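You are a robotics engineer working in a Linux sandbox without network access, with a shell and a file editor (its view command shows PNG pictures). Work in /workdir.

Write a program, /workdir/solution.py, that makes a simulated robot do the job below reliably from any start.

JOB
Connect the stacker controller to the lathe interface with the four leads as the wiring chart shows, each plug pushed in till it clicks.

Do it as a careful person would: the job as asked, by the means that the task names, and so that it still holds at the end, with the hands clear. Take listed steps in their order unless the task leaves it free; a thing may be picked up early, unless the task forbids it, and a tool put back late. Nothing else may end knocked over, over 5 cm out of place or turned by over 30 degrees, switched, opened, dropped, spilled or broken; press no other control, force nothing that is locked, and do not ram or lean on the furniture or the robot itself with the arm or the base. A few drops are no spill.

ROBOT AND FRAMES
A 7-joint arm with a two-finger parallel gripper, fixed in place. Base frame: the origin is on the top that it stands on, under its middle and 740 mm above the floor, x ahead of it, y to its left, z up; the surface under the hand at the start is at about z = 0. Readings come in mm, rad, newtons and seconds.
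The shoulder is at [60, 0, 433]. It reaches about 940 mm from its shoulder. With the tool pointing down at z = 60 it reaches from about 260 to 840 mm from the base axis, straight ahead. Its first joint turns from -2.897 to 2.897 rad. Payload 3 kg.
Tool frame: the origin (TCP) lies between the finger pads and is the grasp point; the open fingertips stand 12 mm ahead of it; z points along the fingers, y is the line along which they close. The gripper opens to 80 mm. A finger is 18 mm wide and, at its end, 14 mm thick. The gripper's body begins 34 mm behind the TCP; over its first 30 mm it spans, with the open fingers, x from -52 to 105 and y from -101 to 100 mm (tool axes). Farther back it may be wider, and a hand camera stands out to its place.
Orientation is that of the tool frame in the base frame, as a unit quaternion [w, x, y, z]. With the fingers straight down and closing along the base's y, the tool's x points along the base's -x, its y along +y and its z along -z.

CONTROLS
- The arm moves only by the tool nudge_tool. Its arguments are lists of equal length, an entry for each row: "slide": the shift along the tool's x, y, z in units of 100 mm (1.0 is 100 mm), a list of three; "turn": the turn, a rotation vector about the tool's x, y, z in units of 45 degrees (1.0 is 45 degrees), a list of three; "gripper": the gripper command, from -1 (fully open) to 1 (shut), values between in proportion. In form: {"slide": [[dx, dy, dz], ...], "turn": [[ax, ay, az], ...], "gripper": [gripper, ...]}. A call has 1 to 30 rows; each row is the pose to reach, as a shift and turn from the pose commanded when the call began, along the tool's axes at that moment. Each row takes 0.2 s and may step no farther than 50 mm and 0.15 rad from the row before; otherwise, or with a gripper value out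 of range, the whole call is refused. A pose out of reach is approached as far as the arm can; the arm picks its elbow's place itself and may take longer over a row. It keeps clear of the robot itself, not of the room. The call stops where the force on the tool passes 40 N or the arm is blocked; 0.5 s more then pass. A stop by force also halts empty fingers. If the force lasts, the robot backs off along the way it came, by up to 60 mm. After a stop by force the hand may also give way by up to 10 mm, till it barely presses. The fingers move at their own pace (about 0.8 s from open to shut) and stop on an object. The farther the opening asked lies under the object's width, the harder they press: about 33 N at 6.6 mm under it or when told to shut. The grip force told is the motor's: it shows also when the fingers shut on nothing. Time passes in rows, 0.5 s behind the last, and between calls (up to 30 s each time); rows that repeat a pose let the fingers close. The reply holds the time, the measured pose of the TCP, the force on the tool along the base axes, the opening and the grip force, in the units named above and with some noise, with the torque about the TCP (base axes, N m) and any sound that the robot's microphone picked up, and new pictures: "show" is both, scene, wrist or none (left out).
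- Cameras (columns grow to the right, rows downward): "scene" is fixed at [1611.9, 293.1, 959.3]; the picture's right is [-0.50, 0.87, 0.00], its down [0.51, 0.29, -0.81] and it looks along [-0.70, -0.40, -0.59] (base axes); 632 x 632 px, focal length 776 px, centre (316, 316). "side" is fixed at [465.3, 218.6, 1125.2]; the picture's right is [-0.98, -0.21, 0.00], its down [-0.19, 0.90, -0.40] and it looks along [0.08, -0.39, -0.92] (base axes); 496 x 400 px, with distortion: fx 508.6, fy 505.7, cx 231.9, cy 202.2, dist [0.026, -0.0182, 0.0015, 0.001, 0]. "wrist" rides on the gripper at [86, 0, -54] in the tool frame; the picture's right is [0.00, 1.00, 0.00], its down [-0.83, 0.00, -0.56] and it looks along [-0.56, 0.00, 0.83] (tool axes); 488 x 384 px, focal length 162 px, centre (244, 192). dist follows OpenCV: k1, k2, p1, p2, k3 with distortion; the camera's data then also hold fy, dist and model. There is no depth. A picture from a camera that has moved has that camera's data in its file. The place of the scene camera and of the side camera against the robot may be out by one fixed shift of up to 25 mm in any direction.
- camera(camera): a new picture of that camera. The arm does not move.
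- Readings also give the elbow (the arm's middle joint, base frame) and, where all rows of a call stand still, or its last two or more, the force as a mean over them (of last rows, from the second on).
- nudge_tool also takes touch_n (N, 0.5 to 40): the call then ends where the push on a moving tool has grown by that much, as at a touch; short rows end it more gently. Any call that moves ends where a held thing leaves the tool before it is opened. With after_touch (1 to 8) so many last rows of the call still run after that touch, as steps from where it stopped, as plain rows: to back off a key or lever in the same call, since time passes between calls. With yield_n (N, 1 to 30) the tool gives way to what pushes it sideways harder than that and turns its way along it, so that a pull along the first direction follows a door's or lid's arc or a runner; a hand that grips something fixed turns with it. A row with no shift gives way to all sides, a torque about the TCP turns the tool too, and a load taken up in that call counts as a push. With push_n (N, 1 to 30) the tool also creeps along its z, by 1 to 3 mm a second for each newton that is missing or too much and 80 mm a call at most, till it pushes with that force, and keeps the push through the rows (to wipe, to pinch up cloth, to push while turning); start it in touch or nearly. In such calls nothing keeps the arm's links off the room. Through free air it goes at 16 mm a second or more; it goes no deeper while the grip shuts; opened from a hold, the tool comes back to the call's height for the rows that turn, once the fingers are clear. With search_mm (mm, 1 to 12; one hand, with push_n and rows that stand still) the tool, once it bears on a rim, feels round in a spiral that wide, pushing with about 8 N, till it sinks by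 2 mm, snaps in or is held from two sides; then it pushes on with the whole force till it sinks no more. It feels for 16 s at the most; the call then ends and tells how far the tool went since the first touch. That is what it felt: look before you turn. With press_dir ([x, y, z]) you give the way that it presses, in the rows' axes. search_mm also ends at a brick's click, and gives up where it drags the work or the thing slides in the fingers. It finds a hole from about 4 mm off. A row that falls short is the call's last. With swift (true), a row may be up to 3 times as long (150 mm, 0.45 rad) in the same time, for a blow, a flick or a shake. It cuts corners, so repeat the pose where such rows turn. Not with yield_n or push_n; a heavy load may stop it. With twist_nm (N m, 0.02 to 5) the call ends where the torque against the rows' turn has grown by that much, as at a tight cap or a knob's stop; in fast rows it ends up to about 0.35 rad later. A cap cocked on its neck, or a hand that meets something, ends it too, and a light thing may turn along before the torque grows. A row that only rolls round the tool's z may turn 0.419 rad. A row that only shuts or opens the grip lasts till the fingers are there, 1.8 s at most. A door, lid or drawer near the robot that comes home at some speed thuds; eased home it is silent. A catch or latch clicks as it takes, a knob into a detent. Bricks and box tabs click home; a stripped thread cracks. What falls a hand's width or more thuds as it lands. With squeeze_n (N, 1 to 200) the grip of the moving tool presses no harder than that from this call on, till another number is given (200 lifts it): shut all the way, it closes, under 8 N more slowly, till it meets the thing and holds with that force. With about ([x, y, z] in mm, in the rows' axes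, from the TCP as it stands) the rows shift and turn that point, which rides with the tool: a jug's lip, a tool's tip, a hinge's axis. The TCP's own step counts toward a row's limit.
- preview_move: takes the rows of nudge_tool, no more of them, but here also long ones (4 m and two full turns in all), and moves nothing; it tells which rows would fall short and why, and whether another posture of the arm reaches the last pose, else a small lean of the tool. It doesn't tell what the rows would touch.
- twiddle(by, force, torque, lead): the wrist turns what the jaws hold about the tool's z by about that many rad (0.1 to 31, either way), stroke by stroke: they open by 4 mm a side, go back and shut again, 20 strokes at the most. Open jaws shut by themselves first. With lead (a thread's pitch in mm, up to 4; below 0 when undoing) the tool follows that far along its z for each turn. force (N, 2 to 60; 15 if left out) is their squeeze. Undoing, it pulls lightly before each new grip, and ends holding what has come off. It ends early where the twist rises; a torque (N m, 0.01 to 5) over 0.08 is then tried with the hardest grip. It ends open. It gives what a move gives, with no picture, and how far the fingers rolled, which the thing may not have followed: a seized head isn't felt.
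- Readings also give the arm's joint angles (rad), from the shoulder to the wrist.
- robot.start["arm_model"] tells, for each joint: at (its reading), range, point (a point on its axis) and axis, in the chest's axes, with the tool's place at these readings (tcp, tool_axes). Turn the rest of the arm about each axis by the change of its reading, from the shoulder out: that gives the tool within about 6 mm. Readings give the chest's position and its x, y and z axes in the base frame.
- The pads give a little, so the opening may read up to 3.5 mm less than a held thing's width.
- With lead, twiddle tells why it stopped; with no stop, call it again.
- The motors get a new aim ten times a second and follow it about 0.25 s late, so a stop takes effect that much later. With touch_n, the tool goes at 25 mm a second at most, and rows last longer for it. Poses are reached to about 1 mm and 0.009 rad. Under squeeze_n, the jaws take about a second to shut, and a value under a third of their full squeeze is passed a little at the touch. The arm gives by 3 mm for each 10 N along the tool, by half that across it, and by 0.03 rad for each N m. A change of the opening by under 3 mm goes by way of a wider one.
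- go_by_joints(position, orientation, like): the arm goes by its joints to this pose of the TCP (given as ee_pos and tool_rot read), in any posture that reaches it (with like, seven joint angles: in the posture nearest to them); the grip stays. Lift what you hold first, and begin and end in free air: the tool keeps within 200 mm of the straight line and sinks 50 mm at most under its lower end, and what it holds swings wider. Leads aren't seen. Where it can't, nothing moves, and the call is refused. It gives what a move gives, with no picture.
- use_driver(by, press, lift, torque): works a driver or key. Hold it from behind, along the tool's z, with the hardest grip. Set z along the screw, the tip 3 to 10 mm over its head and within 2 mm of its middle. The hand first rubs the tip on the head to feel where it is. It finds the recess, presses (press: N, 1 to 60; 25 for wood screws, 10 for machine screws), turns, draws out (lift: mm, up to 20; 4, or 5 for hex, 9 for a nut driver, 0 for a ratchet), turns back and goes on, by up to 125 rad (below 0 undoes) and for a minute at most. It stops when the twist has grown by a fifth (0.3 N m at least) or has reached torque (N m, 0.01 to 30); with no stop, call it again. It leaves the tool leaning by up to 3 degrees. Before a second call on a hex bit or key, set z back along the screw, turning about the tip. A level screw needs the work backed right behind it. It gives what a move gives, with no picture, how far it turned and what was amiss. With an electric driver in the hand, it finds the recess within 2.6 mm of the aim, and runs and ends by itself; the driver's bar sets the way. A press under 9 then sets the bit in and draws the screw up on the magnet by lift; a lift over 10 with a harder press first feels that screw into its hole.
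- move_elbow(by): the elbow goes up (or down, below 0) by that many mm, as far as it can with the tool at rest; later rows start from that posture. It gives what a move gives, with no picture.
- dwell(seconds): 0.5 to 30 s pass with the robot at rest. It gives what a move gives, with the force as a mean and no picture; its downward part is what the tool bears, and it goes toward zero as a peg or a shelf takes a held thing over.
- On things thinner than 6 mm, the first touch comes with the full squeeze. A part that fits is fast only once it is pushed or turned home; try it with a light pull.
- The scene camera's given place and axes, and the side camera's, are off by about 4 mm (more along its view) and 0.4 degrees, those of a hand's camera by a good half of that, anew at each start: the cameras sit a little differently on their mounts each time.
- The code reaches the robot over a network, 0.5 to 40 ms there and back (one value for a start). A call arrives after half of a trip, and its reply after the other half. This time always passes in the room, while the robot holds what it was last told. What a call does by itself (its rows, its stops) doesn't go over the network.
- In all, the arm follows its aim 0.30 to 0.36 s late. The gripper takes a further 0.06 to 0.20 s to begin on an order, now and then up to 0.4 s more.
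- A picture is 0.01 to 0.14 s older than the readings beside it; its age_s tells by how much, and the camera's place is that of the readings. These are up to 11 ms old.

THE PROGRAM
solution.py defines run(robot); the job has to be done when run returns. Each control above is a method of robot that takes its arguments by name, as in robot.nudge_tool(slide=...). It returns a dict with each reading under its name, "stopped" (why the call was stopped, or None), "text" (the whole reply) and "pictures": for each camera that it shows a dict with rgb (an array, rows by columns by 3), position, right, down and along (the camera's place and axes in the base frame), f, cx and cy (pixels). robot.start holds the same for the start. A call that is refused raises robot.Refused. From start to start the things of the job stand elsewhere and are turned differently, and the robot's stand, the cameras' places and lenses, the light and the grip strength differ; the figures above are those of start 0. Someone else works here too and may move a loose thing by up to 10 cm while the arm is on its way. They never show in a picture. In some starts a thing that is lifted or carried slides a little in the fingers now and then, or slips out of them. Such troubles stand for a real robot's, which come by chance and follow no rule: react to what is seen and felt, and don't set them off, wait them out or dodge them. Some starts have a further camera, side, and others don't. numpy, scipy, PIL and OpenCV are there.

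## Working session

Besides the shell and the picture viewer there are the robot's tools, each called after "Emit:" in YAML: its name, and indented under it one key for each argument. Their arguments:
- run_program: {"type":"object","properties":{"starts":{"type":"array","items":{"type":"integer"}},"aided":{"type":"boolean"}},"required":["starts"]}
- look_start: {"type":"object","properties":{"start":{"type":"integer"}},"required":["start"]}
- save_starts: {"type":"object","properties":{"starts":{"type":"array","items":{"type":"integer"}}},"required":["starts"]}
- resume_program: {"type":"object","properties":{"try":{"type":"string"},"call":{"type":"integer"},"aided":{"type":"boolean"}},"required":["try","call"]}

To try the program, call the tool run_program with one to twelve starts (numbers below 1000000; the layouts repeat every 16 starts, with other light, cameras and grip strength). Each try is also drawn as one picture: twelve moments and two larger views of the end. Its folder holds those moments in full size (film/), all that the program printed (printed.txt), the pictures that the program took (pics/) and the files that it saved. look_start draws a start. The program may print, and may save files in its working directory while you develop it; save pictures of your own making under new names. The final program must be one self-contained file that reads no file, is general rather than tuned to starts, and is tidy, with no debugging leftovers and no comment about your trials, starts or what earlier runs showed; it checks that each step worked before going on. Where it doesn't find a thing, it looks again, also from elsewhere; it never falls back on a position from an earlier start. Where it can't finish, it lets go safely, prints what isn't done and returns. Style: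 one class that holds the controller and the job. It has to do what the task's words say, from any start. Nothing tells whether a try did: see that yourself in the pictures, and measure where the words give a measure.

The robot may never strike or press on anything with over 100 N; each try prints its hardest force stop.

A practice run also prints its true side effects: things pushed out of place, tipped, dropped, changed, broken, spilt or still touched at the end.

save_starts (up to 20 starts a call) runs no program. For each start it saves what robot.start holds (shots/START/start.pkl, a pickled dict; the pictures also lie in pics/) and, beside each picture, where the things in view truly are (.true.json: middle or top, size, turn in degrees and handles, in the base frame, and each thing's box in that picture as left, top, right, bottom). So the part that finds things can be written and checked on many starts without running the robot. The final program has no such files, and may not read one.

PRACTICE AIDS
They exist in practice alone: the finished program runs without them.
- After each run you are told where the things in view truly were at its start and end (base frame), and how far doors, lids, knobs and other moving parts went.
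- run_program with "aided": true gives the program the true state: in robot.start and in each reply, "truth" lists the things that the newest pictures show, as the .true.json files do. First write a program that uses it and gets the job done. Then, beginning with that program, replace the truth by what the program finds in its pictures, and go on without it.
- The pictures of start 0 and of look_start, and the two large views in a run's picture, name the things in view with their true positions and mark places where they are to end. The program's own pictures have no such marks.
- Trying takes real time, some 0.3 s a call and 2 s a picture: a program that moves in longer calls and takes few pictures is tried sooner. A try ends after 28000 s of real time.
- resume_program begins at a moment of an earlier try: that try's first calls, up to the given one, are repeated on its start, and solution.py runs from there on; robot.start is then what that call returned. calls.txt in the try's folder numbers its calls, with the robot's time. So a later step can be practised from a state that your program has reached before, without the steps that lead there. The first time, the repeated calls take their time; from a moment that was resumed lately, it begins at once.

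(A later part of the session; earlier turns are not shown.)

```bash
cd /workdir && cat src/f_plan.py
```

```text
# ---------------------------------------------------------------- planning
# A plan holds a spot on a lead, the grasp there and its opening (none for a sweep), the stops that
# the hand then passes, a cost, and the port if it ends at one.

LEANS, ROLLS = np.radians([25, 35]), np.radians([0, 8, -8, 15, -15])
GRIP_AT = 19.0
PLUG_JAWS, CABLE_JAWS = 22.0, 14.0
STAGE_GAP = 35.0
STIFF_PART = 70.0
ZONE_ALONG, ZONE_OUT, SWEEP_OUT = 430.0, 420.0, 130.0
SHIFT_COST, CROWDED_COST = 90.0, 75.0


def table_grasp(point, heading, lean, roll=0.0):
    """The pose over a point with the fingertips just above the table."""
    z = 12 * np.cos(lean) + 9 * np.abs(np.sin(lean)) + 25 * np.abs(np.sin(roll)) + 1
    return make_pose(point, z, heading, lean, roll)


def plug_grasp(plug, lean):
    return table_grasp(plug.rear + GRIP_AT * plug.axis, bearing(plug.axis), lean)


def room_for(poses, obstacles, nearest=EASY_SPAN):
    return np.minimum(clearance(poses, obstacles) - 4, reach_margin(poses, nearest))


def stage_pose(port, lean, obstacles):
    """The pose that holds a plug a little before its socket, rolled about the plug where that gives more room."""
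    place = port.hole + (STAGE_GAP + PLUG_LENGTH - GRIP_AT) * level(port.facing)
    rise = np.cos(ROLLS[:, None]) * UP - np.sin(ROLLS[:, None]) * box_across(port)
    stages = stepped(make_pose(place, SOCKET_Z, port.facing + np.pi, lean, ROLLS), 9 * rise)
    room = np.min([room_for(stepped(stages, up * UP), obstacles, TIGHT_SPAN) for up in (0, 45)], axis=0)
    return stages[np.argmax(np.minimum(room, 10) - 20 * np.abs(ROLLS))]


def pose_for_plug(held, port, depth, rise=0.0):
    """The pose that brings the tip of the plug in the hand this deep into the socket, in line with it."""
    tip = port.hole - depth * level(port.facing) + rise * UP
    heading = port.facing + np.pi + np.arcsin(held.axis[1])
    pose = make_pose(tip, 0, heading, np.arctan2(held.axis[2], held.axis[0]), port.roll)
    pose[:3] = tip - tool_axes(pose) @ (held.rear + PLUG_LENGTH * held.axis)
    return pose


def covered(tops, grid, colours, share=0.4):
    """The points that leads of these colours cover in the maps, for looking up."""
    return cKDTree(grid[np.max([top * (name in colours) for name, top in tops.items()], axis=0) > share][:, :2])


def finger_gap(others, poses, jaws):
    """How far fingers this wide apart, and a plug's nose before them, stay from the points of other leads."""
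    outline = [(ahead, left) for ahead in (-9, 2, 13) for left in np.linspace(-jaws / 2 - 14, jaws / 2 + 14, 9)]
    outline = np.array(outline + [(ahead, left) for ahead in (20, 28) for left in (-3, 3)] * (jaws == PLUG_JAWS))
    ahead, left = level(poses[..., None, 3]), level(poses[..., None, 3] + np.pi / 2)
    points = poses[..., None, :3] + outline[:, :1] * ahead + outline[:, 1:] * left
    return others.query(points[..., :2], distance_upper_bound=60)[0].min(axis=-1).clip(max=60) - 2.5


def free_ends(top, grid, plugs, seated):
    """A lead's free ends, each with the cable's line from there on, whether its plug was recognised or not."""
    def from_plug(plug):
        cable = trace_cable(top, grid, plug.rear[None], bearing(-plug.axis[None]), CABLE_LENGTH)
        return Record(rear=plug.rear, axis=plug.axis, cable=cable, seen=True)

    def from_cable(cable):
        axis = unit(cable[0] - cable[1])
        faint = [p for p in plugs if p.score > 0.75 and np.linalg.norm(p.rear - cable[0]) < 55 and p.axis @ axis > 0.8]
        return from_plug(faint[0]) if faint else Record(rear=cable[0], axis=axis, cable=cable, seen=False)

    clear = [p for p in plugs if p.score > 0.9 + sum(0.12 for port in seated if np.linalg.norm(p.rear - port.hole) < 130)]
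    ends = [from_plug(plug) for plug in clear[:2 - len(seated)]]
    if seated and not ends:
        starts = at_height(seated[0].hole, PLUG_RADIUS) + 90 * level(seated[0].facing) + fan((8, 16, 24, 32))
        cable = trace_cable(top, grid, starts, np.full(len(starts), seated[0].facing), CABLE_LENGTH - 40)
        ends = [from_cable(cable[::-1])]
    if not ends and top.max() > 0.3:
        thickest = grid.reshape(-1, 3)[cv2.GaussianBlur(top, (0, 0), 2).argmax()]
        ends = [from_cable(trace_cable(top, grid, np.tile(thickest, (6, 1)), np.arange(6.0), CABLE_LENGTH))]
    return ends + [from_cable(ends[0].cable[::-1])] if len(ends) == 1 and not seated else ends


def spots_along(lead, end, count):
    """Places where the lead shows: its plug at this end, then points of its cable, link by link."""
    cable = end.cable
    spots = [Record(link=0, point=end.rear + GRIP_AT * end.axis, heading=bearing(end.axis), radius=PLUG_RADIUS)] * end.seen
    return spots + [Record(link=i, point=cable[i], heading=bearing(cable[i - 1] - cable[i + 1]), radius=CABLE_RADIUS)
                    for i in range(2, count) if lead.own.query(cable[i, :2])[0] < 3]


def outside_zone(points, bench):
    offsets = points[..., :3] - bench.middle
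    return np.max([np.abs(offsets @ bench.along) - ZONE_ALONG, offsets @ bench.out - ZONE_OUT, -offsets @ bench.out], axis=0)


def awkwardness(plugs, doubt, lead, bench, obstacles):
    """How hard it is to pick up plugs that lie like these, give or take the doubt."""
    grasps = plug_grasp(plugs, LEANS[0])
    room, gap = room_for(grasps, obstacles), finger_gap(lead.others, grasps, PLUG_JAWS)
    return (1.5 * np.clip(doubt - room, 0, 150) + 60 * (room < 0) + np.maximum(doubt / 2 - gap, 0) + 25 * (gap < 1)
            + 3 * np.maximum(outside_zone(plugs.rear, bench), 0))


def leash(z):
    """How far from under the hand's stiff end of a lead its other plug can lie."""
    return np.sqrt(np.maximum((CABLE_LENGTH + 2 * GRIP_AT - STIFF_PART) ** 2 - z ** 2, 1))


def towed(plug, ways):
    """Where a plug comes to lie when the lead's other plug is carried along each of the ways."""
    rear = np.tile(plug.rear, (len(ways), 1))
    nose = rear + PLUG_LENGTH * plug.axis
    for hand in np.moveaxis(ways, 1, 0):
        anchor = hand[:, :3] - STIFF_PART * level(hand[:, 3])
        anchor[:, 2] = rear[:, 2]
        away = np.linalg.norm(rear - anchor, axis=1)
        rear = anchor + (rear - anchor) * np.minimum(leash(hand[:, 2]) / away, 1)[:, None]
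        nose = rear + PLUG_LENGTH * level(bearing(nose - rear))
    return Record(rear=rear, axis=(nose - rear) / PLUG_LENGTH)


def fan(distances):
    """Level steps of these lengths in all directions, and no step."""
    return np.vstack([0 * UP] + [d * level(np.radians(np.arange(0, 360, 22.5))) for d in distances])


def carrying_stops(grasp, stage, other, obstacles):
    """Choices of stops from a grasp to before a socket: low ones, and high ones that tow the other plug."""
    outward = level(bearing((grasp + stage)[:3] / 2 - SHOULDER))
    overs = [shifted(stage, ahead, up, left) for ahead, up, left in ((-25, 60, 0), (0, 45, 0), (0, 45, 60), (0, 45, -60))]
    lift, over = shifted(grasp, up=45), max(overs, key=lambda over: min(room_for(over, obstacles), 10))
    between = lift + np.array([[0.2], [0.65]]) * (over - lift)
    stops = [[lift, *(raised(stop, z) for stop in stepped(between, bow * outward)), over, stage]
             for z in (110, 180) for bow in (0, 60, 130)]
    for z in (260, 360, 440) if other else ():
        toward = unit(other.rear - at_height(grasp, PLUG_RADIUS))
        peel = raised(stepped(grasp, 0.8 * (leash(0) - leash(z)) * toward), z)
        stops += [[lift, peel, stepped(peel, step), over, stage] for step in fan((70, 140, 220, 300, 400))
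                  if level(bearing(other.rear - peel[:3] - step)) @ other.axis > 0]
    return np.array(stops)


def plan_connections(lead, end, bench, obstacles):
    """Ways to carry this end's plug to its socket that leave the other plug where it can be picked up."""
    other = next((other for other in lead.ends if other is not end), None)
    port = max(lead.ports, key=lambda port: port.hole @ (end.rear - end.cable[-1]))
    plans = []
    for grasp in (plug_grasp(end, lean) for lean in LEANS):
        room, gap = room_for(grasp, obstacles), finger_gap(lead.others, grasp, PLUG_JAWS)
        if not end.seen or room < 0:
            continue
        stops = carrying_stops(grasp, stage_pose(port, grasp[4], obstacles), other, obstacles)
        shares = np.linspace(0, 1, 9)[1:, None]
        ways = (stops[:, :-1, None] * (1 - shares) + stops[:, 1:, None] * shares).reshape(len(stops), -1, 6)
        cost = 0.03 * np.linalg.norm(np.diff(stops[..., :3], axis=1), axis=2).sum(axis=1) + 40 * (grasp[4] - LEANS[0])
        cost += max(15 - room, 0) + 2 * max(6 - gap, 0) + CROWDED_COST * (gap < 0)
        if other:
            plugs = towed(other, ways)
            doubt = np.minimum(8 + 0.5 * np.linalg.norm(plugs.rear - other.rear, axis=1), 60)
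            cost += awkwardness(plugs, doubt, lead, bench, obstacles) + 40 * (not other.seen) * (doubt < 30)
            cost += 0.15 * np.maximum(350 - np.linalg.norm(plugs.rear - port.hole, axis=1), 0)
        cost += 0.3 * np.maximum(-reach_margin(ways).min(axis=1), 0)
        usable = (reach_margin(ways, TIGHT_SPAN).min(axis=1) > 0) & (outside_zone(stops[:, 2], bench) < 50)
        best = [i for i in np.argsort(cost) if usable[i]][:30]
        best = [i for i in best if clearance(ways[i], obstacles).min() > 2]
        plans += [Record(lead=lead, plug=end, spot=spots_along(lead, end, 1)[0], grasp=grasp, jaws=PLUG_JAWS, port=port,
                         crowded=gap < 0, stops=stops[i], cost=cost[i]) for i in best[:4] + best[6:15:4]]
    return plans


def plan_shifts(lead, end, bench, obstacles):
    """Ways to take the lead at or near this end and lay the end where its plug can be picked up."""
    steps = np.repeat(fan((40, 75, 110, 150, 200, 260)), 5, axis=0)
    turns = np.resize(np.radians([-50, -25, 0, 25, 50]), len(steps))
    effort, plans = SHIFT_COST + 37 + 0.12 * np.linalg.norm(steps, axis=1), []
    for other in lead.ends:
        if np.linalg.norm(other.rear - end.rear) > 0.85 * CABLE_LENGTH:
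            along = unit(other.rear - end.rear)
            dragged = Record(rear=other.rear + 0.8 * np.outer(steps @ along, along), axis=other.axis)
            trouble = awkwardness(dragged, 30, lead, bench, obstacles)
            effort += 0.4 * (trouble - trouble[0]) + 0.2 * np.maximum(steps @ along, 0)
    for spot in spots_along(lead, end, 18):
        point, link, jaws = spot.point, spot.link, CABLE_JAWS if spot.link else PLUG_JAWS
        tilts = [(lean, 0.0) for lean in (0.0, *LEANS)] + [(0.0, roll) for roll in np.radians([10, -10]) if not link]
        grasps = np.array([table_grasp(point, spot.heading + turn, *tilt) for tilt in tilts for turn in (0, np.pi)])
        room, gap = room_for(grasps, obstacles), finger_gap(lead.others, grasps, jaws)
        ease = np.minimum(room, 25) + 2 * np.minimum(gap, 6) - np.abs(grasps[:, 4:]) @ [10, 100]
        ease -= CROWDED_COST * (gap < 0) * (4 if link else 0.7)
        for k in [k for k in np.argsort(-ease) if room[k] > 0][:2]:
            goals = stepped(grasps[k], steps) + np.outer(turns, np.arange(6) == 3)
            plugs = Record(rear=point + steps + Rotation.from_rotvec(np.outer(turns, UP)).apply(end.rear - point),
                           axis=level(bearing(end.axis) + turns))
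            inward = end.cable[min(link + 12, len(end.cable) - 1)]
            bend = wrap(bearing(point + steps - inward) - bearing(point - inward) - turns)
            sideways = np.abs(steps @ level(spot.heading + np.pi / 2)) + link * LINK * np.abs(turns)
            cost = effort - ease[k] + awkwardness(plugs, 30 + 2 * link, lead, bench, obstacles) + 2 * link
            cost += 30 * bend ** 2 + 0.5 * sideways * (link / 10) ** 2
            cost += np.maximum(4 - finger_gap(lead.others, goals, jaws), 0)
            cost += 80 * (finger_gap(lead.fixed, np.linspace(grasps[k], goals, 9)[3:], jaws).min(axis=0) < 0)
            usable = (room_for(goals, obstacles) > 10) & (np.linalg.norm(plugs.rear - end.rear, axis=1) > 35)
            for port in lead.seated:
                usable &= np.linalg.norm(point + steps - port.hole, axis=1) < CABLE_LENGTH - link * LINK - 10
            for i in [i for i in np.argsort(cost) if usable[i]][:10]:
                stops = np.array([shifted(grasps[k], up=65), shifted(goals[i], up=65), shifted(goals[i], up=15)])
                if clearance(through(grasps[k], stops, SLOW), obstacles).min() > 3:
                    plans.append(Record(lead=lead, plug=end, spot=spot, grasp=grasps[k], jaws=jaws, port=None,
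                                        crowded=gap[k] < 0, stops=stops, cost=cost[i]))
                    break
    return plans


def plan_sweeps(lead, end, bench, obstacles):
    """Ways to draw a lead that lies too close along the boxes away from them, with the shut fingers."""
    gain, plans = SWEEP_OUT - (end.rear - bench.middle) @ bench.out, []
    trouble = awkwardness(Record(rear=end.rear + gain * bench.out, axis=end.axis), 0, lead, bench, obstacles)
    for spot, (turn, leans) in product(spots_along(lead, end, 14), ((0, [0, -12, -24]), (np.pi, [25, 34]))):
        out = (spot.point - bench.middle) @ bench.out
        if min(gain, SWEEP_OUT - out) < 25 or abs(level(spot.heading) @ bench.out) > 0.5:
            continue
        leans, yaws = np.radians(np.meshgrid(leans, [0, 20, -20])).reshape(2, -1)
        behind = spot.radius * (1 + np.abs(leans)) + 13 + 14 * np.abs(yaws) - 10 * np.abs(leans)
        starts = table_grasp(spot.point - np.outer(behind, bench.out), bearing(bench.out) + turn + yaws, leans)
        goals = stepped(starts, np.outer(SWEEP_OUT - out + behind, bench.out))
        room = np.minimum(room_for(starts, obstacles), room_for(goals, obstacles))
        ease = np.minimum(room, 10) - 20 * np.abs(leans) - 5 * np.abs(yaws)
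        for k in [k for k in np.argsort(-ease) if room[k] > 0][:1]:
            way = line(starts[k], goals[k], SLOW)
            cost = SHIFT_COST + 55 + trouble - ease[k] + 4 * abs(spot.link - 2)
            cost += 40 * (finger_gap(lead.others, starts[k], 0) < 0)
            cost += 15 * (finger_gap(lead.others, way, 0).min() < 0) + 120 * (finger_gap(lead.fixed, way, 0).min() < 0)
            plans.append(Record(lead=lead, plug=end, spot=spot, grasp=starts[k], jaws=0.0, port=None,
                                crowded=True, stops=goals[k, None], cost=cost))
    return plans


def plan_for(lead, tried, bench, obstacles):
    """The ways to go on with a lead. Those like ones already tried cost more. Half connected leads
    come first, then those with no room for the hand at either plug, then those close before the sockets."""
    def repeats(plan):
        begun = [old.begun for old in tried
                 if (old.port is None) == (plan.port is None) and np.linalg.norm(plan.grasp[:2] - old.grasp[:2]) < 30]
        return begun.count(True) + min(begun.count(False), 2)

    plans = [plan for end in lead.ends for plan in plan_connections(lead, end, bench, obstacles)]
    if not any(plan.cost < SHIFT_COST and not repeats(plan) for plan in plans):
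        stuck = [end for end in lead.ends if all(plan.plug is not end or plan.crowded or repeats(plan) for plan in plans)]
        plans += [plan for end in stuck for planner in (plan_shifts, plan_sweeps)
                  for plan in planner(lead, end, bench, obstacles)]
    cramped = all(room_for(plug_grasp(end, lean), obstacles) < 0 for end in lead.ends for lean in LEANS)
    for plan in plans:
        offsets = plan.plug.cable - bench.middle
        nearness = np.maximum(offsets @ bench.out, np.abs(offsets @ bench.along) - BOX_WIDTH)
        plan.cost += 0 if lead.seated or cramped else 1.5 * min(np.quantile(nearness, 0.25), 150)
        plan.cost += 70 * repeats(plan)
        plan.cost += 0 if plan.port else 25 * sum(not old.port and old.begun for old in tried)
    return plans
```

```bash
cd /workdir && cat src/a_base.py src/e_room.py src/e_sarm.py
```

```text
"""Wires the stacker controller to the lathe interface as the wiring chart shows.

Lengths are in mm, forces in N and angles in rad unless a name says otherwise.
"""
from contextlib import suppress
from itertools import combinations, islice, permutations, product
from types import SimpleNamespace as Record

import cv2
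import numpy as np
from scipy import ndimage
from scipy.optimize import least_squares
from scipy.spatial import cKDTree
from scipy.spatial.transform import Rotation

UP = np.array([0.0, 0.0, 1.0])
SHOULDER = np.array([60.0, 0.0, 433.0])

# Hue and full strength of each lead's colour in the log-chroma plane.
COLOURS = {'red': (np.radians(34), 0.95), 'yellow': (np.radians(81), 1.15),
           'green': (np.radians(162), 0.5), 'blue': (np.radians(-114), 0.76)}


# ---------------------------------------------------------------- geometry

def unit(v):
    return v / np.linalg.norm(v)


def level(angle):
    """The horizontal unit vector with this bearing."""
    return np.stack([np.cos(angle), np.sin(angle), np.zeros_like(angle)], axis=-1)


def bearing(v):
    return np.arctan2(v[..., 1], v[..., 0])


def wrap(angle):
    return (angle + np.pi) % (2 * np.pi) - np.pi


def at_height(point, z):
    return np.array([point[0], point[1], z])


# ---------------------------------------------------------------- pictures

def make_view(picture):
    return Record(rgb=picture['rgb'], place=np.array(picture['position'], float),
                  axes=np.column_stack([picture['right'], picture['down'], picture['along']]),
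                  f=float(picture['f']), centre=np.array([picture['cx'], picture['cy']]) - 0.5)


def project(view, points):
    """Pixel indices (column, row) of points; those behind the camera land outside."""
    local = (np.asarray(points) - view.place) @ view.axes
    depth = local[..., 2:]
    return np.where(depth > 1, view.centre + view.f * local[..., :2] / np.maximum(depth, 1), -999)


def sample(view, image, points, outside=0.0):
    """The image's values where a 2-D array of points appears in the view."""
    uv = np.clip(project(view, points), -999, 9999).astype(np.float32)
    return cv2.remap(image, uv[..., 0], uv[..., 1], cv2.INTER_LINEAR,
                     borderMode=cv2.BORDER_CONSTANT, borderValue=(outside,) * 4)


def plane_grid(middle, across, down, width, height, step):
    """Points on a rectangle, as rows by columns by 3."""
    a = np.arange(-width / 2, width / 2 + step / 2, step)
    b = np.arange(-height / 2, height / 2 + step / 2, step)
    return middle + a[None, :, None] * across + b[:, None, None] * down


def chroma(rgb):
    """Log-chroma strength and hue, with each pixel's surroundings taken as neutral."""
    log = np.log(rgb.astype(np.float32) + 12)
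    ab = np.dstack([0.866 * (log[..., 0] - log[..., 1]),
                    (log[..., 0] + log[..., 1]) / 2 - log[..., 2]])
    for channel in np.moveaxis(ab, 2, 0):
        usual = cv2.medianBlur(np.clip(channel * 100 + 128.5, 0, 255).astype(np.uint8), 75)
        channel -= (usual.astype(np.float32) - 128) / 100
    return np.hypot(ab[..., 0], ab[..., 1]), np.arctan2(ab[..., 1], ab[..., 0])


def colour_images(rgb):
    """For each lead, how fully each pixel has its colour (0 to about 1)."""
    strength, hue = chroma(rgb)
    images = {}
    for name, (own_hue, full) in COLOURS.items():
        off = np.abs(wrap(hue - own_hue)) / np.radians(17 if name in ('red', 'yellow') else 30)
        images[name] = (strength / full * np.clip(2.5 - 2 * off, 0, 1)).astype(np.float32)
    return images


def find_work_area(view):
    """Middle, lengthwise direction and points of the leads in a far view, or None."""
    grid = plane_grid(4 * UP, level(0), level(np.pi / 2), 2000, 2000, 2.5)
    within = np.linalg.norm(grid, axis=2) < 980
    found = []
    for image in colour_images(view.rgb).values():
        top = sample(view, image, grid)
        thin = cv2.morphologyEx(top, cv2.MORPH_TOPHAT, np.ones((7, 7), np.uint8))
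        broad = cv2.dilate(cv2.erode(top, np.ones((11, 11))), np.ones((21, 21))) > 0.12
        for threshold in (0.25, 0.18, 0.12):
            mask = (thin > threshold) & within & ~broad
            count, labels = cv2.connectedComponents(cv2.dilate(mask.astype(np.uint8), np.ones((9, 9))))
            parts = [grid[mask & (labels == i)] for i in range(1, count)]
            parts = [p for p in parts if len(p) > 150 and 420 < np.linalg.norm(np.ptp(p, axis=0)) < 700]
            if parts:
                found.append(max(parts, key=len))
                break
    middles = np.array([p.mean(axis=0) for p in found])
    found = [p for p, m in zip(found, middles) if (np.linalg.norm(middles - m, axis=1) < 280).sum() > 1]
    if not found:
        return None
    points = np.vstack(found)
    middle = at_height(points.mean(axis=0), 0)
    along = np.linalg.svd(np.vstack([p - p.mean(axis=0) for p in found]), full_matrices=False)[2][0]
    return Record(middle=middle, along=level(bearing(along * np.sign(along @ middle))), points=points)


# ---------------------------------------------------------------- poses, and the room that the hand needs
# A pose is [x, y, z, heading, lean, roll]: the TCP, the bearing of the hand's camera side, how far
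# the fingers lean that way from straight down, and how far the hand is rolled over to its left.

WRIST_MIDDLE, WRIST_SWING = np.radians(228), np.radians(160)
EASY_SPAN, TIGHT_SPAN = 215.0, 165.0
ROW_TURN = 0.11


def make_pose(point, z, heading, lean, roll=0.0):
    """The pose over a point, with the heading counted in the way that the wrist can turn to it."""
    middle = bearing(point - SHOULDER) + WRIST_MIDDLE
    return np.stack(np.broadcast_arrays(point[..., 0], point[..., 1], z, middle + wrap(heading - middle), lean, roll), -1)


def stepped(pose, step):
    return pose + np.concatenate([step, np.zeros_like(step)], axis=-1)


def shifted(pose, ahead=0.0, up=0.0, left=0.0):
    return stepped(pose, ahead * level(pose[3]) + left * level(pose[3] + np.pi / 2) + up * UP)


def raised(pose, z):
    return np.r_[pose[:2], max(pose[2], z), pose[3:]]


def tool_axes(pose):
    ahead, lean, roll = level(pose[..., 3]), pose[..., 4:5], pose[..., 5:]
    up = UP * np.cos(roll) + np.cross(UP, ahead) * np.sin(roll)
    x = ahead * np.cos(lean) + up * np.sin(lean)
    z = ahead * np.sin(lean) - up * np.cos(lean)
    return np.stack([x, np.cross(z, x), z], axis=-1)


def line(start, goal, step, bulge=0.0):
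    """Rows that lead from start to goal, bowed away from the robot by bulge."""
    way = goal - start
    count = max((np.linalg.norm(way[:3]) + np.pi * bulge) / step, np.linalg.norm(way[3:]) / ROW_TURN)
    shares = np.linspace(0, 1, int(count) + 2)[1:, None]
    rows = start + shares * way
    rows[:, :3] += bulge * np.sin(np.pi * shares) * level(bearing((start + goal)[:3] / 2 - SHOULDER))
    return rows


def through(start, stops, step):
    """Rows that lead from start through all the stops."""
    return np.vstack([line(a, b, step) for a, b in zip([start, *stops], stops)])


def shell_points(*ranges):
    """Points on the surface of a block, given as (from, to, count) along each axis."""
    points = np.stack(np.meshgrid(*[np.linspace(*r) for r in ranges]), axis=-1).reshape(-1, 3)
    return points[((points == points.min(axis=0)) | (points == points.max(axis=0))).any(axis=1)]


HAND_POINTS = np.vstack([shell_points((-9, 9, 2), (-28, 28, 5), (-24, 12, 3)),
                         shell_points((-31, 31, 4), (-101, 101, 13), (-100, -34, 3)),
                         shell_points((-52, -40, 2), (-20, 20, 3), (-95, -45, 2)),
                         shell_points((50, 99, 3), (-22, 22, 3), (-90, -46, 2)),
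                         shell_points((-55, 55, 3), (-55, 55, 3), (-260, -130, 3))])


def block(corner, axes, size, rim=0.0):
    """An obstacle that spans size along the three axes from its corner, and a rounded rim more."""
    axes, half = np.column_stack(axes), np.array(size) / 2
    return Record(middle=corner + axes @ half, axes=axes, half=half, rim=rim)


def upright_block(foot, facing, depth, width, height):
    """An obstacle behind the middle of its front lower edge; with a depth below 0, before it."""
    across = level(facing + np.pi / 2)
    return block(foot - across * width / 2, [-np.sign(depth) * level(facing), across, UP], [abs(depth), width, height])


ROBOT_BLOCKS = [block(np.array([-160, -130, 0]), np.eye(3), [320, 350, 100]),
                block(np.array([-40, 0, 0]), np.eye(3), [100, 0, 450], rim=78),
                block(np.array([-45, 130, 0]), np.eye(3), [90, 90, 1100])]


def distance_to(points, obstacles):
    """How far the points are from the nearest obstacle; below 0 inside one."""
    nearest = np.full(points.shape[:-1], np.inf)
    for obstacle in obstacles:
        out = np.abs((points - obstacle.middle) @ obstacle.axes) - obstacle.half
        away = np.linalg.norm(np.maximum(out, 0), axis=-1) + np.minimum(out.max(axis=-1), 0)
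        nearest = np.minimum(nearest, away - obstacle.rim)
    return nearest


def hand_clearance(places, axes, obstacles):
    return distance_to(places[..., None, :] + HAND_POINTS @ np.swapaxes(axes, -1, -2), obstacles).min(axis=-1)


def clearance(poses, obstacles):
    return hand_clearance(poses[..., :3], tool_axes(poses), obstacles)


def reach_margin(poses, nearest=EASY_SPAN):
    """Roughly how far the poses lie inside the arm's reach and the wrist's swing."""
    z = tool_axes(poses)[..., 2]
    to_shoulder = SHOULDER - (poses[..., :3] - 210 * z)
    along = (to_shoulder * z).sum(axis=-1)
    span = np.hypot(np.sqrt((to_shoulder ** 2).sum(axis=-1) - along ** 2) - 88, along)
    swing = np.abs(poses[..., 3] - bearing(poses[..., :3] - SHOULDER) - WRIST_MIDDLE)
    return np.min([span - nearest, 705 - span, 200 * (WRIST_SWING - swing)], axis=0)


def hidden(eye, points, obstacles):
    """Which points the obstacles hide from the eye."""
    found = np.zeros(points.shape[:-1], bool)
    for obstacle in obstacles:
        start, way = (eye - obstacle.middle) @ obstacle.axes, (points - eye) @ obstacle.axes + 1e-9
        first, second = (-obstacle.half - 4 - start) / way, (obstacle.half + 4 - start) / way
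        enter, leave = np.minimum(first, second).max(axis=-1), np.maximum(first, second).min(axis=-1)
        found |= (enter < leave) & (enter < 1) & (leave > 0)
    return found


# ---------------------------------------------------------------- the arm's postures

WRIST_RADIUS = 63.0


def arm_of(start):
    """The arm's joint axes and tool, in the base frame, at the readings of the start."""
    model, chest, origin = start['arm_model'], np.array(start['chest axes']), np.array(start['chest position'])
    axes = np.array(model['axis']) @ chest
    return Record(at=np.array(model['at']), limits=np.transpose(model['range']),
                  points=np.array(model['point']) @ chest + origin, axes=axes / np.linalg.norm(axes, axis=1)[:, None],
                  tcp=model['tcp'] @ chest + origin, tool=(model['tool_axes'] @ chest).T)


def forward(arm, joints):
    """The tool's place and axes, the Jacobian (in m and rad) and two points in the wrist at these joint angles."""
    turn, shift, points, axes = np.eye(3), np.zeros(3), [], []
    turns = Rotation.from_rotvec(arm.axes * (joints - arm.at)[:, None]).as_matrix()
    for point, axis, own in zip(arm.points, arm.axes, turns):
        points.append(turn @ point + shift)
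        axes.append(turn @ axis)
        turn = turn @ own
        shift = points[-1] - turn @ point
    place = turn @ arm.tcp + shift
    return Record(place=place, axes=turn @ arm.tool, wrist=[points[5], points[5] + 65 * axes[5]],
                  jacobian=np.vstack([np.cross(axes, place - points).T / 1000, np.transpose(axes)]))


def step_toward(arm, joints, pose, count, weights=1.0):
    """Least-motion steps of the joints toward the pose. Gives the joints, the wrist and whether they get there."""
    axes = tool_axes(pose)
    for _ in range(count):
        now = forward(arm, joints)
        miss = np.r_[(pose[:3] - now.place) / 1000, Rotation.from_matrix(axes @ now.axes.T).as_rotvec()]
        jacobian = now.jacobian * weights
        step = jacobian.T @ np.linalg.solve(jacobian @ jacobian.T + 1e-5 * np.eye(6), miss)
        joints = joints + step / max(1, np.abs(step).max() / 0.4)
        if np.abs(step).max() < 0.02:
            return joints, now.wrist, True
    return joints, now.wrist, False


def ease_along(arm, joints, rows, things):
    """How far the arm stays from its joints' ends, sudden swings, a flat elbow and the things along the rows."""
    ease, wrists = 1.0, []
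    for row in rows:
        before, (joints, wrist, arrived) = joints, step_toward(arm, joints, row, 5)
        wrists.append(wrist)
        ease = min(ease, *(joints - arm.limits[0]), *(arm.limits[1] - joints), joints[3] - 0.5, 3 - joints[3],
                   0.45 - np.abs(joints - before).max(), 1.1 - abs(joints[2]), 1 if arrived else -1)
        if ease < 0:
            return ease
    return min(ease, (distance_to(np.array(wrists), things).min() - WRIST_RADIUS) / 150)


def best_posture(arm, rows, things):
    """The joint angles at the first row from which all the rows are easiest to follow, or None."""
    azimuth, best = bearing(rows[0, :3] - SHOULDER), (0, None)
    for swivel in (0.3, 0.0, 0.6, -0.3, -0.6):
        for roll in (0.0, -1.5, 1.5):
            seed = [azimuth - 0.6 * swivel, 0.5, swivel, 2.2, roll, 0.7, np.pi + azimuth - rows[0, 3] - 0.8 * roll]
            joints, _, arrived = step_toward(arm, np.array(seed), rows[0], 25, np.arange(7) != 2)
            ease = ease_along(arm, joints, rows, things) if arrived else 0
            if ease > 0.17:
                return joints
            best = max(best, (ease, joints), key=lambda option: option[0])
    return best[1] if best[0] > 0.02 else None
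```

```bash
cd /workdir && cat src/d_leads.py; cat tmp/dbg.py tmp/main.py tmp/res.py tmp/body.py tmp/mkres.py tmp/build.sh; ls; ls tries 2>/dev/null | tail -30
```

```text
# ---------------------------------------------------------------- plugs and leads

# Places along a plug, counted from where its cable enters.
TAPER_END, COLOUR_END, COLLAR_END, PLUG_LENGTH = 10.0, 32.0, 41.0, 53.0
PLUG_RADIUS, TAIL_RADIUS, CABLE_RADIUS = 7.0, 3.3, 2.25
CABLE_LENGTH, LINK = 520.0, 20.0
MAP_STEP = 2.0
FRONT_POINTS = 11


def plug_radius(along):
    return np.interp(along, [0, TAPER_END], [TAIL_RADIUS, PLUG_RADIUS])


def plug_template(angle):
    """Weights that give about 1 on a plug's coloured part lying at this angle in a map."""
    grid = plane_grid(0 * UP, level(0), level(np.pi / 2), 64, 64, MAP_STEP)
    along, aside = grid @ level(angle) + 18, np.abs(grid @ level(angle + np.pi / 2))
    edge = aside - plug_radius(along)
    parts = [(1.0, (along > 3) & (along < 31) & (edge < -0.5)),
             (-0.6, (along > -8) & (along < 31) & (edge > 3) & (aside < 15)),
             (-0.6, (along > 36) & (along < 48) & (aside < 8)),
             (0.25, (along > -12) & (along < 0) & (aside < 3))]
    return sum(weight * part / part.sum() for weight, part in parts).astype(np.float32)


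PLUG_ANGLES = np.radians(np.arange(0, 360, 7.5))
PLUG_TEMPLATES = [plug_template(angle) for angle in PLUG_ANGLES]


def find_plugs(top, grid):
    """Plugs in one colour's map of the table, as rear end, direction and score."""
    top = np.minimum(top / 0.75, 1)
    thick = cv2.GaussianBlur(top, (0, 0), 4.5 / MAP_STEP)
    padded = np.pad(top, 24)
    turn = bearing(grid[0, 1] - grid[0, 0])
    plugs = []
    for _ in range(8):
        r, c = np.unravel_index(thick.argmax(), thick.shape)
        if thick[r, c] < 0.45:
            break
        scores = np.array([cv2.matchTemplate(padded[r:r + 49, c:c + 49], template, cv2.TM_CCORR)
                           for template in PLUG_TEMPLATES])
        i, dr, dc = np.unravel_index(scores.argmax(), scores.shape)
        middle = grid[np.clip(r + dr - 8, 0, len(grid) - 1), np.clip(c + dc - 8, 0, grid.shape[1] - 1)]
        axis = level(PLUG_ANGLES[i] + turn)
        if scores.max() > 0.62:
            plugs.append(Record(rear=middle - 20 * axis, axis=axis, score=scores.max()))
        cv2.circle(thick, (int(c), int(r)), int(18 / MAP_STEP), 0, -1)
    return plugs


def plug_middle(plug):
    return plug.rear + 18 * plug.axis


def distinct(plugs):
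    """The plugs without second sightings of the same one, the clearest first."""
    kept = []
    for plug in sorted(plugs, key=lambda p: -p.score):
        if all(np.linalg.norm(plug_middle(plug) - plug_middle(other)) > 24 for other in kept):
            kept.append(plug)
    return kept


def outline_points(plug, eye):
    """Points on the outline of a plug's coloured part as seen from the eye, and their outward steps."""
    sight = eye - plug_middle(plug)
    toward = unit(sight - (sight @ plug.axis) * plug.axis)
    aside = np.cross(plug.axis, toward)
    along = np.r_[2.5:8.6:1.5, 12:29.1:1.5]
    sides = [(plug.rear + s * plug.axis + sign * plug_radius(s) * aside, sign * aside)
             for s in along for sign in (1, -1)]
    front = [(plug.rear + COLOUR_END * plug.axis + PLUG_RADIUS * (np.cos(a) * toward + np.sin(a) * aside),
              plug.axis) for a in np.radians(np.linspace(-50, 50, FRONT_POINTS))]
    return np.array(sides + front).transpose(1, 0, 2)


def tint_image(view, colour):
    """The colour's share of each pixel, in proportion to how much of the pixel it covers."""
    rgb = view.rgb.astype(np.float32)
    hue = COLOURS[colour][0]
    return (0.866 * (rgb[..., 0] - rgb[..., 1]) * np.cos(hue)
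            + ((rgb[..., 0] + rgb[..., 1]) / 2 - rgb[..., 2]) * np.sin(hue)).astype(np.float32)


def fit_plug(view, colour, guess, slack):
    """Fits a plug to its colour's outline, in the plane of the guess. Slack holds how far it may be
    from the guess: along and aside in mm, and in yaw. Returns None where the outline isn't there."""
    frame = np.array([guess.axis, unit(np.cross(UP, guess.axis))])
    tint = tint_image(view, colour)

    def moved(x):
        axis = unit(np.array([1, x[2]]) @ frame)
        return Record(rear=plug_middle(guess) + x[:2] @ frame - 18 * axis, axis=axis)

    def edges(plug, reach):
        points, steps = outline_points(plug, view.place)
        offsets = np.arange(-reach, reach + 0.01, 0.1)
        profile = sample(view, tint, points[:, None] + offsets[:, None] * steps[:, None])
        fall = -ndimage.gaussian_filter1d(profile, 5, axis=1, order=1, mode='nearest')
        index = fall.argmax(axis=1)
        good = (fall.max(axis=1) > max(0.25 * np.median(fall.max(axis=1)), 0.2)) & (abs(offsets[index]) < reach - 0.5)
        normals = project(view, points + steps) - project(view, points)
        return (project(view, points + offsets[index, None] * steps),
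                normals / np.linalg.norm(normals, axis=1, keepdims=True) * good[:, None])

    def misses(x):
        return ((project(view, outline_points(moved(x), view.place)[0]) - pixels) * normals).sum(axis=1) / 0.5

    x = np.zeros(3)
    for reach in (7.0, 4.0, 2.5):
        pixels, normals = edges(moved(x), reach)
        x = least_squares(lambda x: np.r_[np.arcsinh(misses(x)), x / slack], x, x_scale=slack).x
    off = np.where(normals.any(axis=1), np.abs(misses(x)), np.inf)
    return moved(x) if np.median(off[-FRONT_POINTS:]) < 2.5 and np.quantile(off[:-FRONT_POINTS], 0.35) < 5 else None


def gap_at(view, port):
    """How far the plug in a socket stands out from where it is home, or None where none shows."""
    out = level(port.facing)
    for guess in (0, 7):
        plug = fit_plug(view, port.colour, Record(rear=port.hole + (COLLAR_END + guess) * out, axis=-out), (8, 2, 0.05))
        if plug:
            return (plug.rear - port.hole) @ out - COLLAR_END
    return None


def trace_cable(top, grid, starts, headings, length):
    """The smooth line of this length that follows a colour's map best, from one of these starts."""
    image = np.minimum(cv2.GaussianBlur(top, (0, 0), 1) / 0.4, 1)
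    frame = np.array([grid[1, 0] - grid[0, 0], grid[0, 1] - grid[0, 0]]).T / MAP_STEP ** 2
    lines, scores, turns = starts[:, None], np.zeros(len(starts)), np.radians(np.arange(-40, 41, 4))
    for _ in range(int(length / LINK)):
        headings = (headings[:, None] + turns).ravel()
        lines = np.repeat(lines, len(turns), axis=0)
        probes = lines[:, -1] + np.linspace(LINK / 4, LINK, 4)[:, None, None] * level(headings)
        seen = ndimage.map_coordinates(image, np.moveaxis((probes - grid[0, 0]) @ frame, -1, 0), order=1)
        scores = (scores[:, None] - 0.7 * turns ** 2).ravel() + seen.mean(axis=0)
        order = np.argsort(-scores)
        cells = np.c_[probes[-1, order, :2] / 3, headings[order] / 0.2].round()
        kept = order[np.sort(np.unique(cells, axis=0, return_index=True)[1])[:250]]
        lines, scores, headings = np.hstack([lines, probes[-1][:, None]])[kept], scores[kept], headings[kept]
    return lines[0]


# ======== development harness
import pickle as _pk, time as _time, traceback as _tb
np.set_printoptions(suppress=True, precision=1, linewidth=250, legacy='1.25')
_LOG = []
_F = None
def LOG(*a):
    global _F
    if _F is None: _F = open('log.txt', 'w')
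    print(*a, file=_F); _F.flush()
class Spy:
    def __init__(s, r): s.r = r; s.start = r.start; s.Refused = r.Refused; s.n = 0; _LOG.append(('start', {}, r.start))
    def __getattr__(s, name):
        f = getattr(s.r, name)
        def g(**k):
            s.n += 1
            try: o = f(**k)
            except Exception as e:
                LOG('   #%d' % s.n, name, 'EXC', e); raise
            _LOG.append((name, k, o))
            opts = {a: b for a, b in k.items() if a not in ('slide', 'turn', 'gripper', 'position', 'orientation')}
            if 'like' in opts: opts['like'] = np.round(opts['like'], 1).tolist()
            if 'ee_pos' in o:
                LOG('   #%d' % s.n, name[:5], len(k.get('slide', [])), opts or '', 't', o['t'], o['ee_pos'], 'F', o['ft_force'], 'w', o['opening'], 'j', np.round(o['joint angles'], 1), o.get('heard') or '', (o['stopped'] or '')[:70])
            elif name == 'camera': LOG('   #%d' % s.n, name, 'pic', len(_LOG) - 1)
            elif 'every row is in reach' not in o['text']: LOG('   #%d' % s.n, name, o['text'][:300].replace('\n', ' | '))
            return o
        return g
def _fmt(v):
    if isinstance(v, Record):
        return '{' + ' '.join(f'{k}={_fmt(x)}' for k, x in vars(v).items() if k not in ('rgb', 'points', 'axes', 'centre', 'f', 'top', 'grid', 'others', 'cable', 'ports', 'stops', 'own', 'fixed', 'grip')) + '}'
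    if isinstance(v, np.ndarray):
        if v.size == 6: return str(np.r_[v[:3], np.degrees(v[3:])])
        if v.size == 3 and abs(np.linalg.norm(v) - 1) < 1e-6: return '<%.1f,%.1f>' % (np.degrees(bearing(v)), np.degrees(np.arcsin(v[2])))
        return str(v) if v.size < 17 else f'arr{v.shape}'
    if isinstance(v, (float, np.floating)): return '%.2f' % v
    if isinstance(v, (list, tuple)): return '[' + ', '.join(_fmt(x) for x in v[:8]) + ']'
    if isinstance(v, dict): return '{' + ', '.join(f'{k}:{_fmt(x)}' for k, x in v.items()) + '}'
    return str(v)
def _spy(f, name, args=False):
    def g(*a, **k):
        if args: LOG('>', name)
        t = _time.process_time()
        try: r = f(*a, **k)
        except Setback as e:
            LOG('!', name, e); raise
        if r is not None or name == 'fit_plug': LOG('=', name, _fmt(r)[:900], '(%.1fs)' % (_time.process_time() - t))
        return r
    return g
for _n in 'find_work_area find_chart find_socket_rows fit_boxes fit_plug best_pairing gap_at'.split():
    if _n in globals(): globals()[_n] = _spy(globals()[_n], _n)
for _n in 'take enter push_home recover see_leads read_chart check_seats press_again'.split():
    if hasattr(Wirer, _n): setattr(Wirer, _n, _spy(getattr(Wirer, _n), _n, True))
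for _n in 'depth_in push_force'.split(): setattr(Wirer, _n, _spy(getattr(Wirer, _n), _n))
_mh = Wirer.measure_held
def _mh2(s, *a, **k):
    r = _mh(s, *a, **k); h = s.held; T = tool_axes(np.array([0, 0, 0, 0, s.pose[4], 0]))
    LOG('  HELD tip', np.round(T @ (h.rear + 53 * h.axis), 2).tolist(), 'rear', np.round(T @ h.rear, 2).tolist()); return r
Wirer.measure_held = _mh2
_EV = []
_co = Wirer.carry_out
def _co2(s, plan):
    other = [e for e in plan.lead.ends if e is not plan.plug]
    pred = towed(other[0], through(plan.grasp, plan.stops, 30)[None]) if other and plan.port else None
    ev = Record(at=len(_LOG), colour=plan.lead.colour, kind=plan.port.side if plan.port else 'shift' if plan.jaws else 'sweep', grasp=plan.grasp, stops=plan.stops, cost=plan.cost, pred=pred, err='', other=other[0].rear if other else None)
    _EV.append(ev); LOG('@ PLAN', len(_EV) - 1, ev.colour, ev.kind, 'cost %.0f' % plan.cost, _fmt(plan.grasp), 'top %.0f' % plan.stops[:, 2].max())
    try: return _co(s, plan)
    except Setback as e:
        ev.err = str(e); LOG('! plan', e); raise
Wirer.carry_out = _co2
_sl = Wirer.see_leads
def _sl2(s):
    n = len(_LOG); r = _sl(s)
    _EV.append(Record(kind='look', pics=[i for i in range(n, len(_LOG)) if _LOG[i][0] == 'camera'], ends=[(l.colour, e.rear, e.axis, e.seen) for l in r for e in l.ends]))
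    return r
Wirer.see_leads = _sl2
def _dump():
    _pk.dump(_EV, open('ev.pkl', 'wb'))
    for _, _, o in _LOG:
        for p in o.get('pictures', {}).values():
            if isinstance(p['rgb'], np.ndarray) and p['rgb'].ndim == 3: p['rgb'] = cv2.imencode('.png', p['rgb'])[1].tobytes()
    _pk.dump(_LOG, open('log.pkl', 'wb'))
def run(robot):
    if 'arm_model' not in robot.start: globals()['arm_of'] = lambda s: None
    t = _time.time(); w = Wirer(Spy(robot))
    try: main(w)
    except Exception:
        LOG(_tb.format_exc()); print(_tb.format_exc()[-200:])
    _pk.dump({k: v for k, v in vars(w).items() if k not in ('robot', 'reply', 'tried', 'survey')}, open('state.pkl', 'wb'))
    _dump(); print('real %.0f' % (_time.time() - t), 'calls', w.robot.n)
_wk = Wirer.work
def _wk2(s):
    try: return _wk(s)
    except Exception:
        LOG(_tb.format_exc()); raise
Wirer.work = _wk2
def main(w):
    globals()['MOST_STEPS'] = 32
    w.run(); print('steps', sum(e.kind == 'look' for e in _EV))
def restore(w):
    import base64
    w.__dict__.update(_pk.loads(base64.b64decode(b'gASVOA4AAAAAAAB9lCiMA2FybZSMBXR5cGVzlIwPU2ltcGxlTmFtZXNwYWNllJOUKVKUfZQojAJhdJSMFm51bXB5Ll9jb3JlLm11bHRpYXJyYXmUjAxfcmVjb25zdHJ1Y3SUk5SMBW51bXB5lIwHbmRhcnJheZSTlEsAhZRDAWKUh5RSlChLAUsHhZRoC4wFZHR5cGWUk5SMAmY4lImIh5RSlChLA4wBPJROTk5K/////0r/////SwB0lGKJQzi1pnnHKTqCP1sIclDCTLu/rvVFQlvOpT9SYWwhyEEEQBAGnnsPl3w/fjUHCObo5j+ERxtHrMWnP5R0lGKMBmxpbWl0c5RoCmgNSwCFlGgPh5RSlChLAUsCSweGlGgXiENw2UKQgxLmBsDZQpCDEuYGQIWZtn9lpfu/hZm2f2Wl+z/ZQpCDEuYGwNlCkIMS5gZA5bM8D+7Ouj/PoKF/gksIQNlCkIMS5gbA2UKQgxLmBkCuu3mqQ27iv+cAwRw9/ghAA30iT5IuDcCvCP63kp0AQJR0lGKMBnBvaW50c5RoCmgNSwCFlGgPh5RSlChLAUsHSwOGlGgXiUOompmZmZkZTkDc+X5qvHSzP5qZmZmZEXtAmpmZmZkZTkDc+X5qvHSzP5qZmZmZEXtAq+y7Ivh/OkCns5PBUfLKv2ZmZmZmWodA1T4djxkgW0Dz5QXYR6cPQM3MzMzMoIdAmN2Th4VmekDKplzhXe4yQM3MzMzMRIBAmN2Th4VmekDKplzhXe4yQM3MzMzMRIBA12mkpfLkf0DKHww89/42QJqZmZmZ2XlAlHSUYowEYXhlc5RoCmgNSwCFlGgPh5RSlChLAUsHSwOGlGgXiUOoAAAAAAAAAAAAAAAAAAAAAAAAAAAAAPA/wtGAakVogb8fLbo+tP/vPwAAAAAAAAAARxDOYrFDu78LpuP8ehhMvxPzRbln0e8/BBmdGnQPqr+SNlFoTPXvP0lBsxB3bnK/MFokzqn75D/jizKKGKiePwPAoREgJOi/N/88mkRmp7+X7TK2cPfvPwAAAAAAAAAAAAAAAAAAAAAAAAAAAAAAAAAAAAAAAPC/lHSUYowDdGNwlGgKaA1LAIWUaA+HlFKUKEsBSwOFlGgXiUMY12mkpfLkf0DKHww89/42QJqZmZmZmXNAlHSUYowEdG9vbJRoCmgNSwCFlGgPh5RSlChLAUsDSwOGlGgXiENId8QZqv//778tQxzr4jZKPwAAAAAAAAAALUMc6+I2Sj93xBmq///vPwAAAAAAAAAAAAAAAAAAAAAAAAAAAAAAAAAAA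AAAAPC/lHSUYnVijAVtb3VudJRoCmgNSwCFlGgPh5RSlChLAUsGhZRoF4lDMGw4EVp3FwRAHKcb0YItBECLmNqOuLMEwLvky7RPmFc/CZzPBlDXU79S5xZ4h8VGP5R0lGKMBWJveGVzlF2UKGgEKVKUfZQojAZtaWRkbGWUaApoDUsAhZRoD4eUUpQoSwFLA4WUaBeJQxjU0Q0uYI9wQHbVrtV663XA7wONO0UVSUCUdJRijAZmYWNpbmeUaAiMBnNjYWxhcpSTlGgUjAJmOJSJiIeUUpQoSwNoGE5OTkr/////Sv////9LAHSUYkMIhO+vAwsZ+T+UhpRSlIwFcGl0Y2iUaFNoVkMIasOsjC0CSUCUhpRSlHViaAQpUpR9lChoSmgKaA1LAIWUaA+HlFKUKEsBSwOFlGgXiUMYDxbiH2W4gEDxNCKJkeh1wEWz0v625khAlHSUYmhRaFNoVkMIr0SNFIcY+T+UhpRSlGhbaFNoVkMI+SpfT4T9SECUhpRSlHViZYwFY2hhcnSUaAQpUpR9lCiMBXNjb3JllGhTaBSMAmY0lImIh5RSlChLA2gYTk5OSv////9K/////0sAdJRiQwQjBHU/lIaUUpRoUWhTaFZDCChpiAN8Wvo/lIaUUpSMBGZvb3SUaApoDUsAhZRoD4eUUpQoSwFLA4WUaBeJQxh8f3SbCsCLQDSFaC8Ggn7AAAAAAAAAAACUdJRidWKMBWJlbmNolGgEKVKUfZQoaEpoCmgNSwCFlGgPh5RSlChLAUsDhZRoF4lDGPn+6DYVAHlANIVoLwbqdcAAAAAAAAAAAJR0lGKMBWFsb25nlGgKaA1LAIWUaA+HlFKUKEsBSwOFlGgXiUMYRnQqhv//7z+h7PosYRNGPwAAAAAAAAAAlHSUYowDb3V0lGgKaA1LAIWUaA+HlFKUKEsBSwOFlGgXiUMYEKbjR49kYj/M9tC2+v/vPwAAAAAAAAAAlHSUYnVijAVwb3J0c5RdlChoBClSlH2UKIwGY29sb3VylIwGeWVsbG93lIwEc2lkZZSMB3N0YWNrZXKUjARob2xllGgKaA1LAIWUaA+HlFKUKEsBSwOFlGgXiUMYAnCfHikQg0DX7DVRVut1wEWz0v625khAlHSUYmhRaGmMBHJvbGyUaFNoVkMIAAAAAAAAAACUhpRSlIwGc2VhdGVklIiMBGdyaXCUaAQpUpR9lCiMBHJlYXKUaApoDUsAhZRoD4eUUpQoSwFLA4WUaBeJQxhFZn0f08s0wA8DIAjRsm4/qxFzblsR4b+UdJRijARheGlzlGgKaA1LAIWUaA+HlFKUKEsBSwOFlGgXiUMY3vjZw9UA7T9jHnCa8x0hv00QdkOgCts/lHSUYnVijA1wcmVzc2VkX2FnYWlulIl1YmgEKVKUfZQoaJ1onmifjAVsYXRoZZRooWgKaA1LAIWUaA+HlFKUKEsBSwOFlGgXiUMYKwJnyIIfckBbd/lgWux1wO8DjTtFFUlAlHSUYmhRaFpoqGhTaFZDCAAAAAAAAAAAlIaUUpRorIhorWgEKVKUfZQoaLBoCmgNSwCFlGgPh5RSlChLAUsDhZRoF4lDGLZ7nm4oiTPAgTyDIjpcgb8SmIprBD7uP5R0lGJot2gKaA1LAIWUaA+HlFKUKEsBSwOFlGgXiUMYbKKpwQMD7T+GJZzZVJU2v5oGtOZDAds/lHSUYnViaL6JdWJoBClSlH2UKGidjARibHVllGifaKBooWgKaA1LAIWUaA+HlFKUKEsBSwOFlGgXiUMYYIl2H1GAgUA+ctPLfel1wEWz0v625khAlHSUYmhRaGloqGhTaFZDCAAAAAAAAAAAlIaUUpRorIhorWgEKVKUfZQoaLBoCmgNSwCFlGgPh5RSlChLAUsDhZRoF4lDGOCdW3maETXA2Q16FdRDir9rYCZK23TCP5R0lGJot2gKaA1LAIWUaA+HlFKUKEsBSwOFlGgXiUMYMQXLQ8UY7T+26uzmQGlBv8dAKeP9oto/lHSUYnViaL6JdWJoBClSlH2UKGidaNton2jBaKFoCmgNSwCFlGgPh5RSlChLAUsDhZRoF4lDGJ6BBL7wvWdAyO/OM9zodcDvA407RRVJQJR0lGJoUWhaaKhoU2hWQwgAAAAAAAAAAJSGlFKUaKyIaK1oBClSlH2UKGiwaApoDUsAhZRoD4eUUpQoSwFLA4WUaBeJQxj3UDhVloU0wJQrHZ+/jKC/ZkBccNPEyD+UdJRiaLdoCmgNSwCFlGgPh5RSlChLAUsDhZRoF4lDGOQRPL019+w/PT2JnraONr/aBgq8xDPbP5R0lGJ1Ymi+iXViaAQpUpR9lChonYwDcmVklGifaKBooWgKaA1LAIWUaA+HlFKUKEsBSwOFlGgXi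UMYfEWbQPLgf0Ck93BGped1wEWz0v625khAlHSUYmhRaGloqGhTaFZDCAAAAAAAAAAAlIaUUpRorIhorWgEKVKUfZQoaLBoCmgNSwCFlGgPh5RSlChLAUsDhZRoF4lDGO9x+6BJuTTA8AynO4riZD9NqDhId2/Jv5R0lGJot2gKaA1LAIWUaA+HlFKUKEsBSwOFlGgXiUMYolkARwUO7T9/uipl8zAcvzhtghnG0do/lHSUYnViaL6JdWJoBClSlH2UKGidag4BAABon2jBaKFoCmgNSwCFlGgPh5RSlChLAUsDhZRoF4lDGNliGf3HP3VAJLuOdxnudcDvA407RRVJQJR0lGJoUWhaaKhHAAAAAAAAAABorIlorWgEKVKUfZQoaLBoCmgNSwCFlGgPh5RSlChLAUsDhZRoVolDGEQu+ndxsjTAAAAAAAAAAACqeE6x9YbjP5R0lGJot2gKaA1LAIWUaA+HlFKUKEsBSwOFlGhWiUMYZ9ctMHkA7T8AAAAAAAAAAFOYN3ctDNs/lHSUYnViaL6JdWJoBClSlH2UKGidjAVncmVlbpRon2igaKFoCmgNSwCFlGgPh5RSlChLAUsDhZRoF4lDGDh4SUJCwXxAC30OwczldcBFs9L+tuZIQJR0lGJoUWhpaKhHAAAAAAAAAABorIlorWgEKVKUfZQoaLBoCmgNSwCFlGgPh5RSlChLAUsDhZRoVolDGEQu+ndxsjTAAAAAAAAAAACqeE6x9YbjP5R0lGJot2gKaA1LAIWUaA+HlFKUKEsBSwOFlGhWiUMYZ9ctMHkA7T8AAAAAAAAAAFOYN3ctDNs/lHSUYnViaL6JdWJoBClSlH2UKGidaj4BAABon2jBaKFoCmgNSwCFlGgPh5RSlChLAUsDhZRoF4lDGPpCaSd7/m1AkTNkSpvqdcDvA407RRVJQJR0lGJoUWhaaKhoU2hWQwgAAAAAAAAAAJSGlFKUaKyIaK1oBClSlH2UKGiwaApoDUsAhZRoD4eUUpQoSwFLA4WUaBeJQxhWfZR1VN0zwJ4pDcUdx5O/TWLCWxVx5T+UdJRiaLdoCmgNSwCFlGgPh5RSlChLAUsDhZRoF4lDGNVpfKJTFO0/5ixS2BMBOr8AWifFYLbaP5R0lGJ1Ymi+iXViZXUu')))
    w.survey=lambda: None
def main(w):
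    restore(w)
    globals()['MOST_STEPS'] = 12
    print(w.work(), sum(p.seated for p in w.ports))
def main(w):
    restore(w)
    globals()['MOST_STEPS'] = 12
    print(w.work(), sum(p.seated for p in w.ports))
# mkres.py run call body_file -> tmp/res.py : restores the Wirer's state as of that call
exec(open('/workdir/tmp/env.py').read())
import base64
run,call=sys.argv[1],int(sys.argv[2]); L,S=loadlog(run); EV=pickle.load(open(f'/workdir/runs/{run}/ev.pkl','rb'))
ends=[e.at if e.kind!='look' else e.pics[0] for e in EV][1:]+[len(L)]
for p in S.ports:
    p.seated=any(e.kind==p.side and e.colour==p.colour and not e.err and e.at<call for e in EV if e.kind!='look')
    if getattr(p,'grip',None) is None:
        T=tool_axes(np.array([0,0,0,0,LEANS[0],0])); p.grip=Record(rear=np.array([-18.5,0,-9.3])@T,axis=T[0].copy())
    p.pressed_again=False; p.roll=getattr(p,'roll',0.)
d={k:getattr(S,k) for k in 'arm mount boxes chart bench ports'.split()}
open('/workdir/tmp/res.py','w').write("def restore(w):\n    import base64\n    w.__dict__.update(_pk.loads(base64.b64decode(%r)))\n    w.survey=lambda: None\n"%base64.b64encode(pickle.dumps(d))+open(sys.argv[3]).read())
print([(p.colour,p.side) for p in S.ports if p.seated])
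#!/bin/bash
cd /workdir; cat src/[a-y]_*.py tmp/dbg.py tmp/${1:-main}.py > solution.py; python3 -m py_compile solution.py && echo built
__pycache__
pics
runs
shots
solution.py
src
start0
tmp
```

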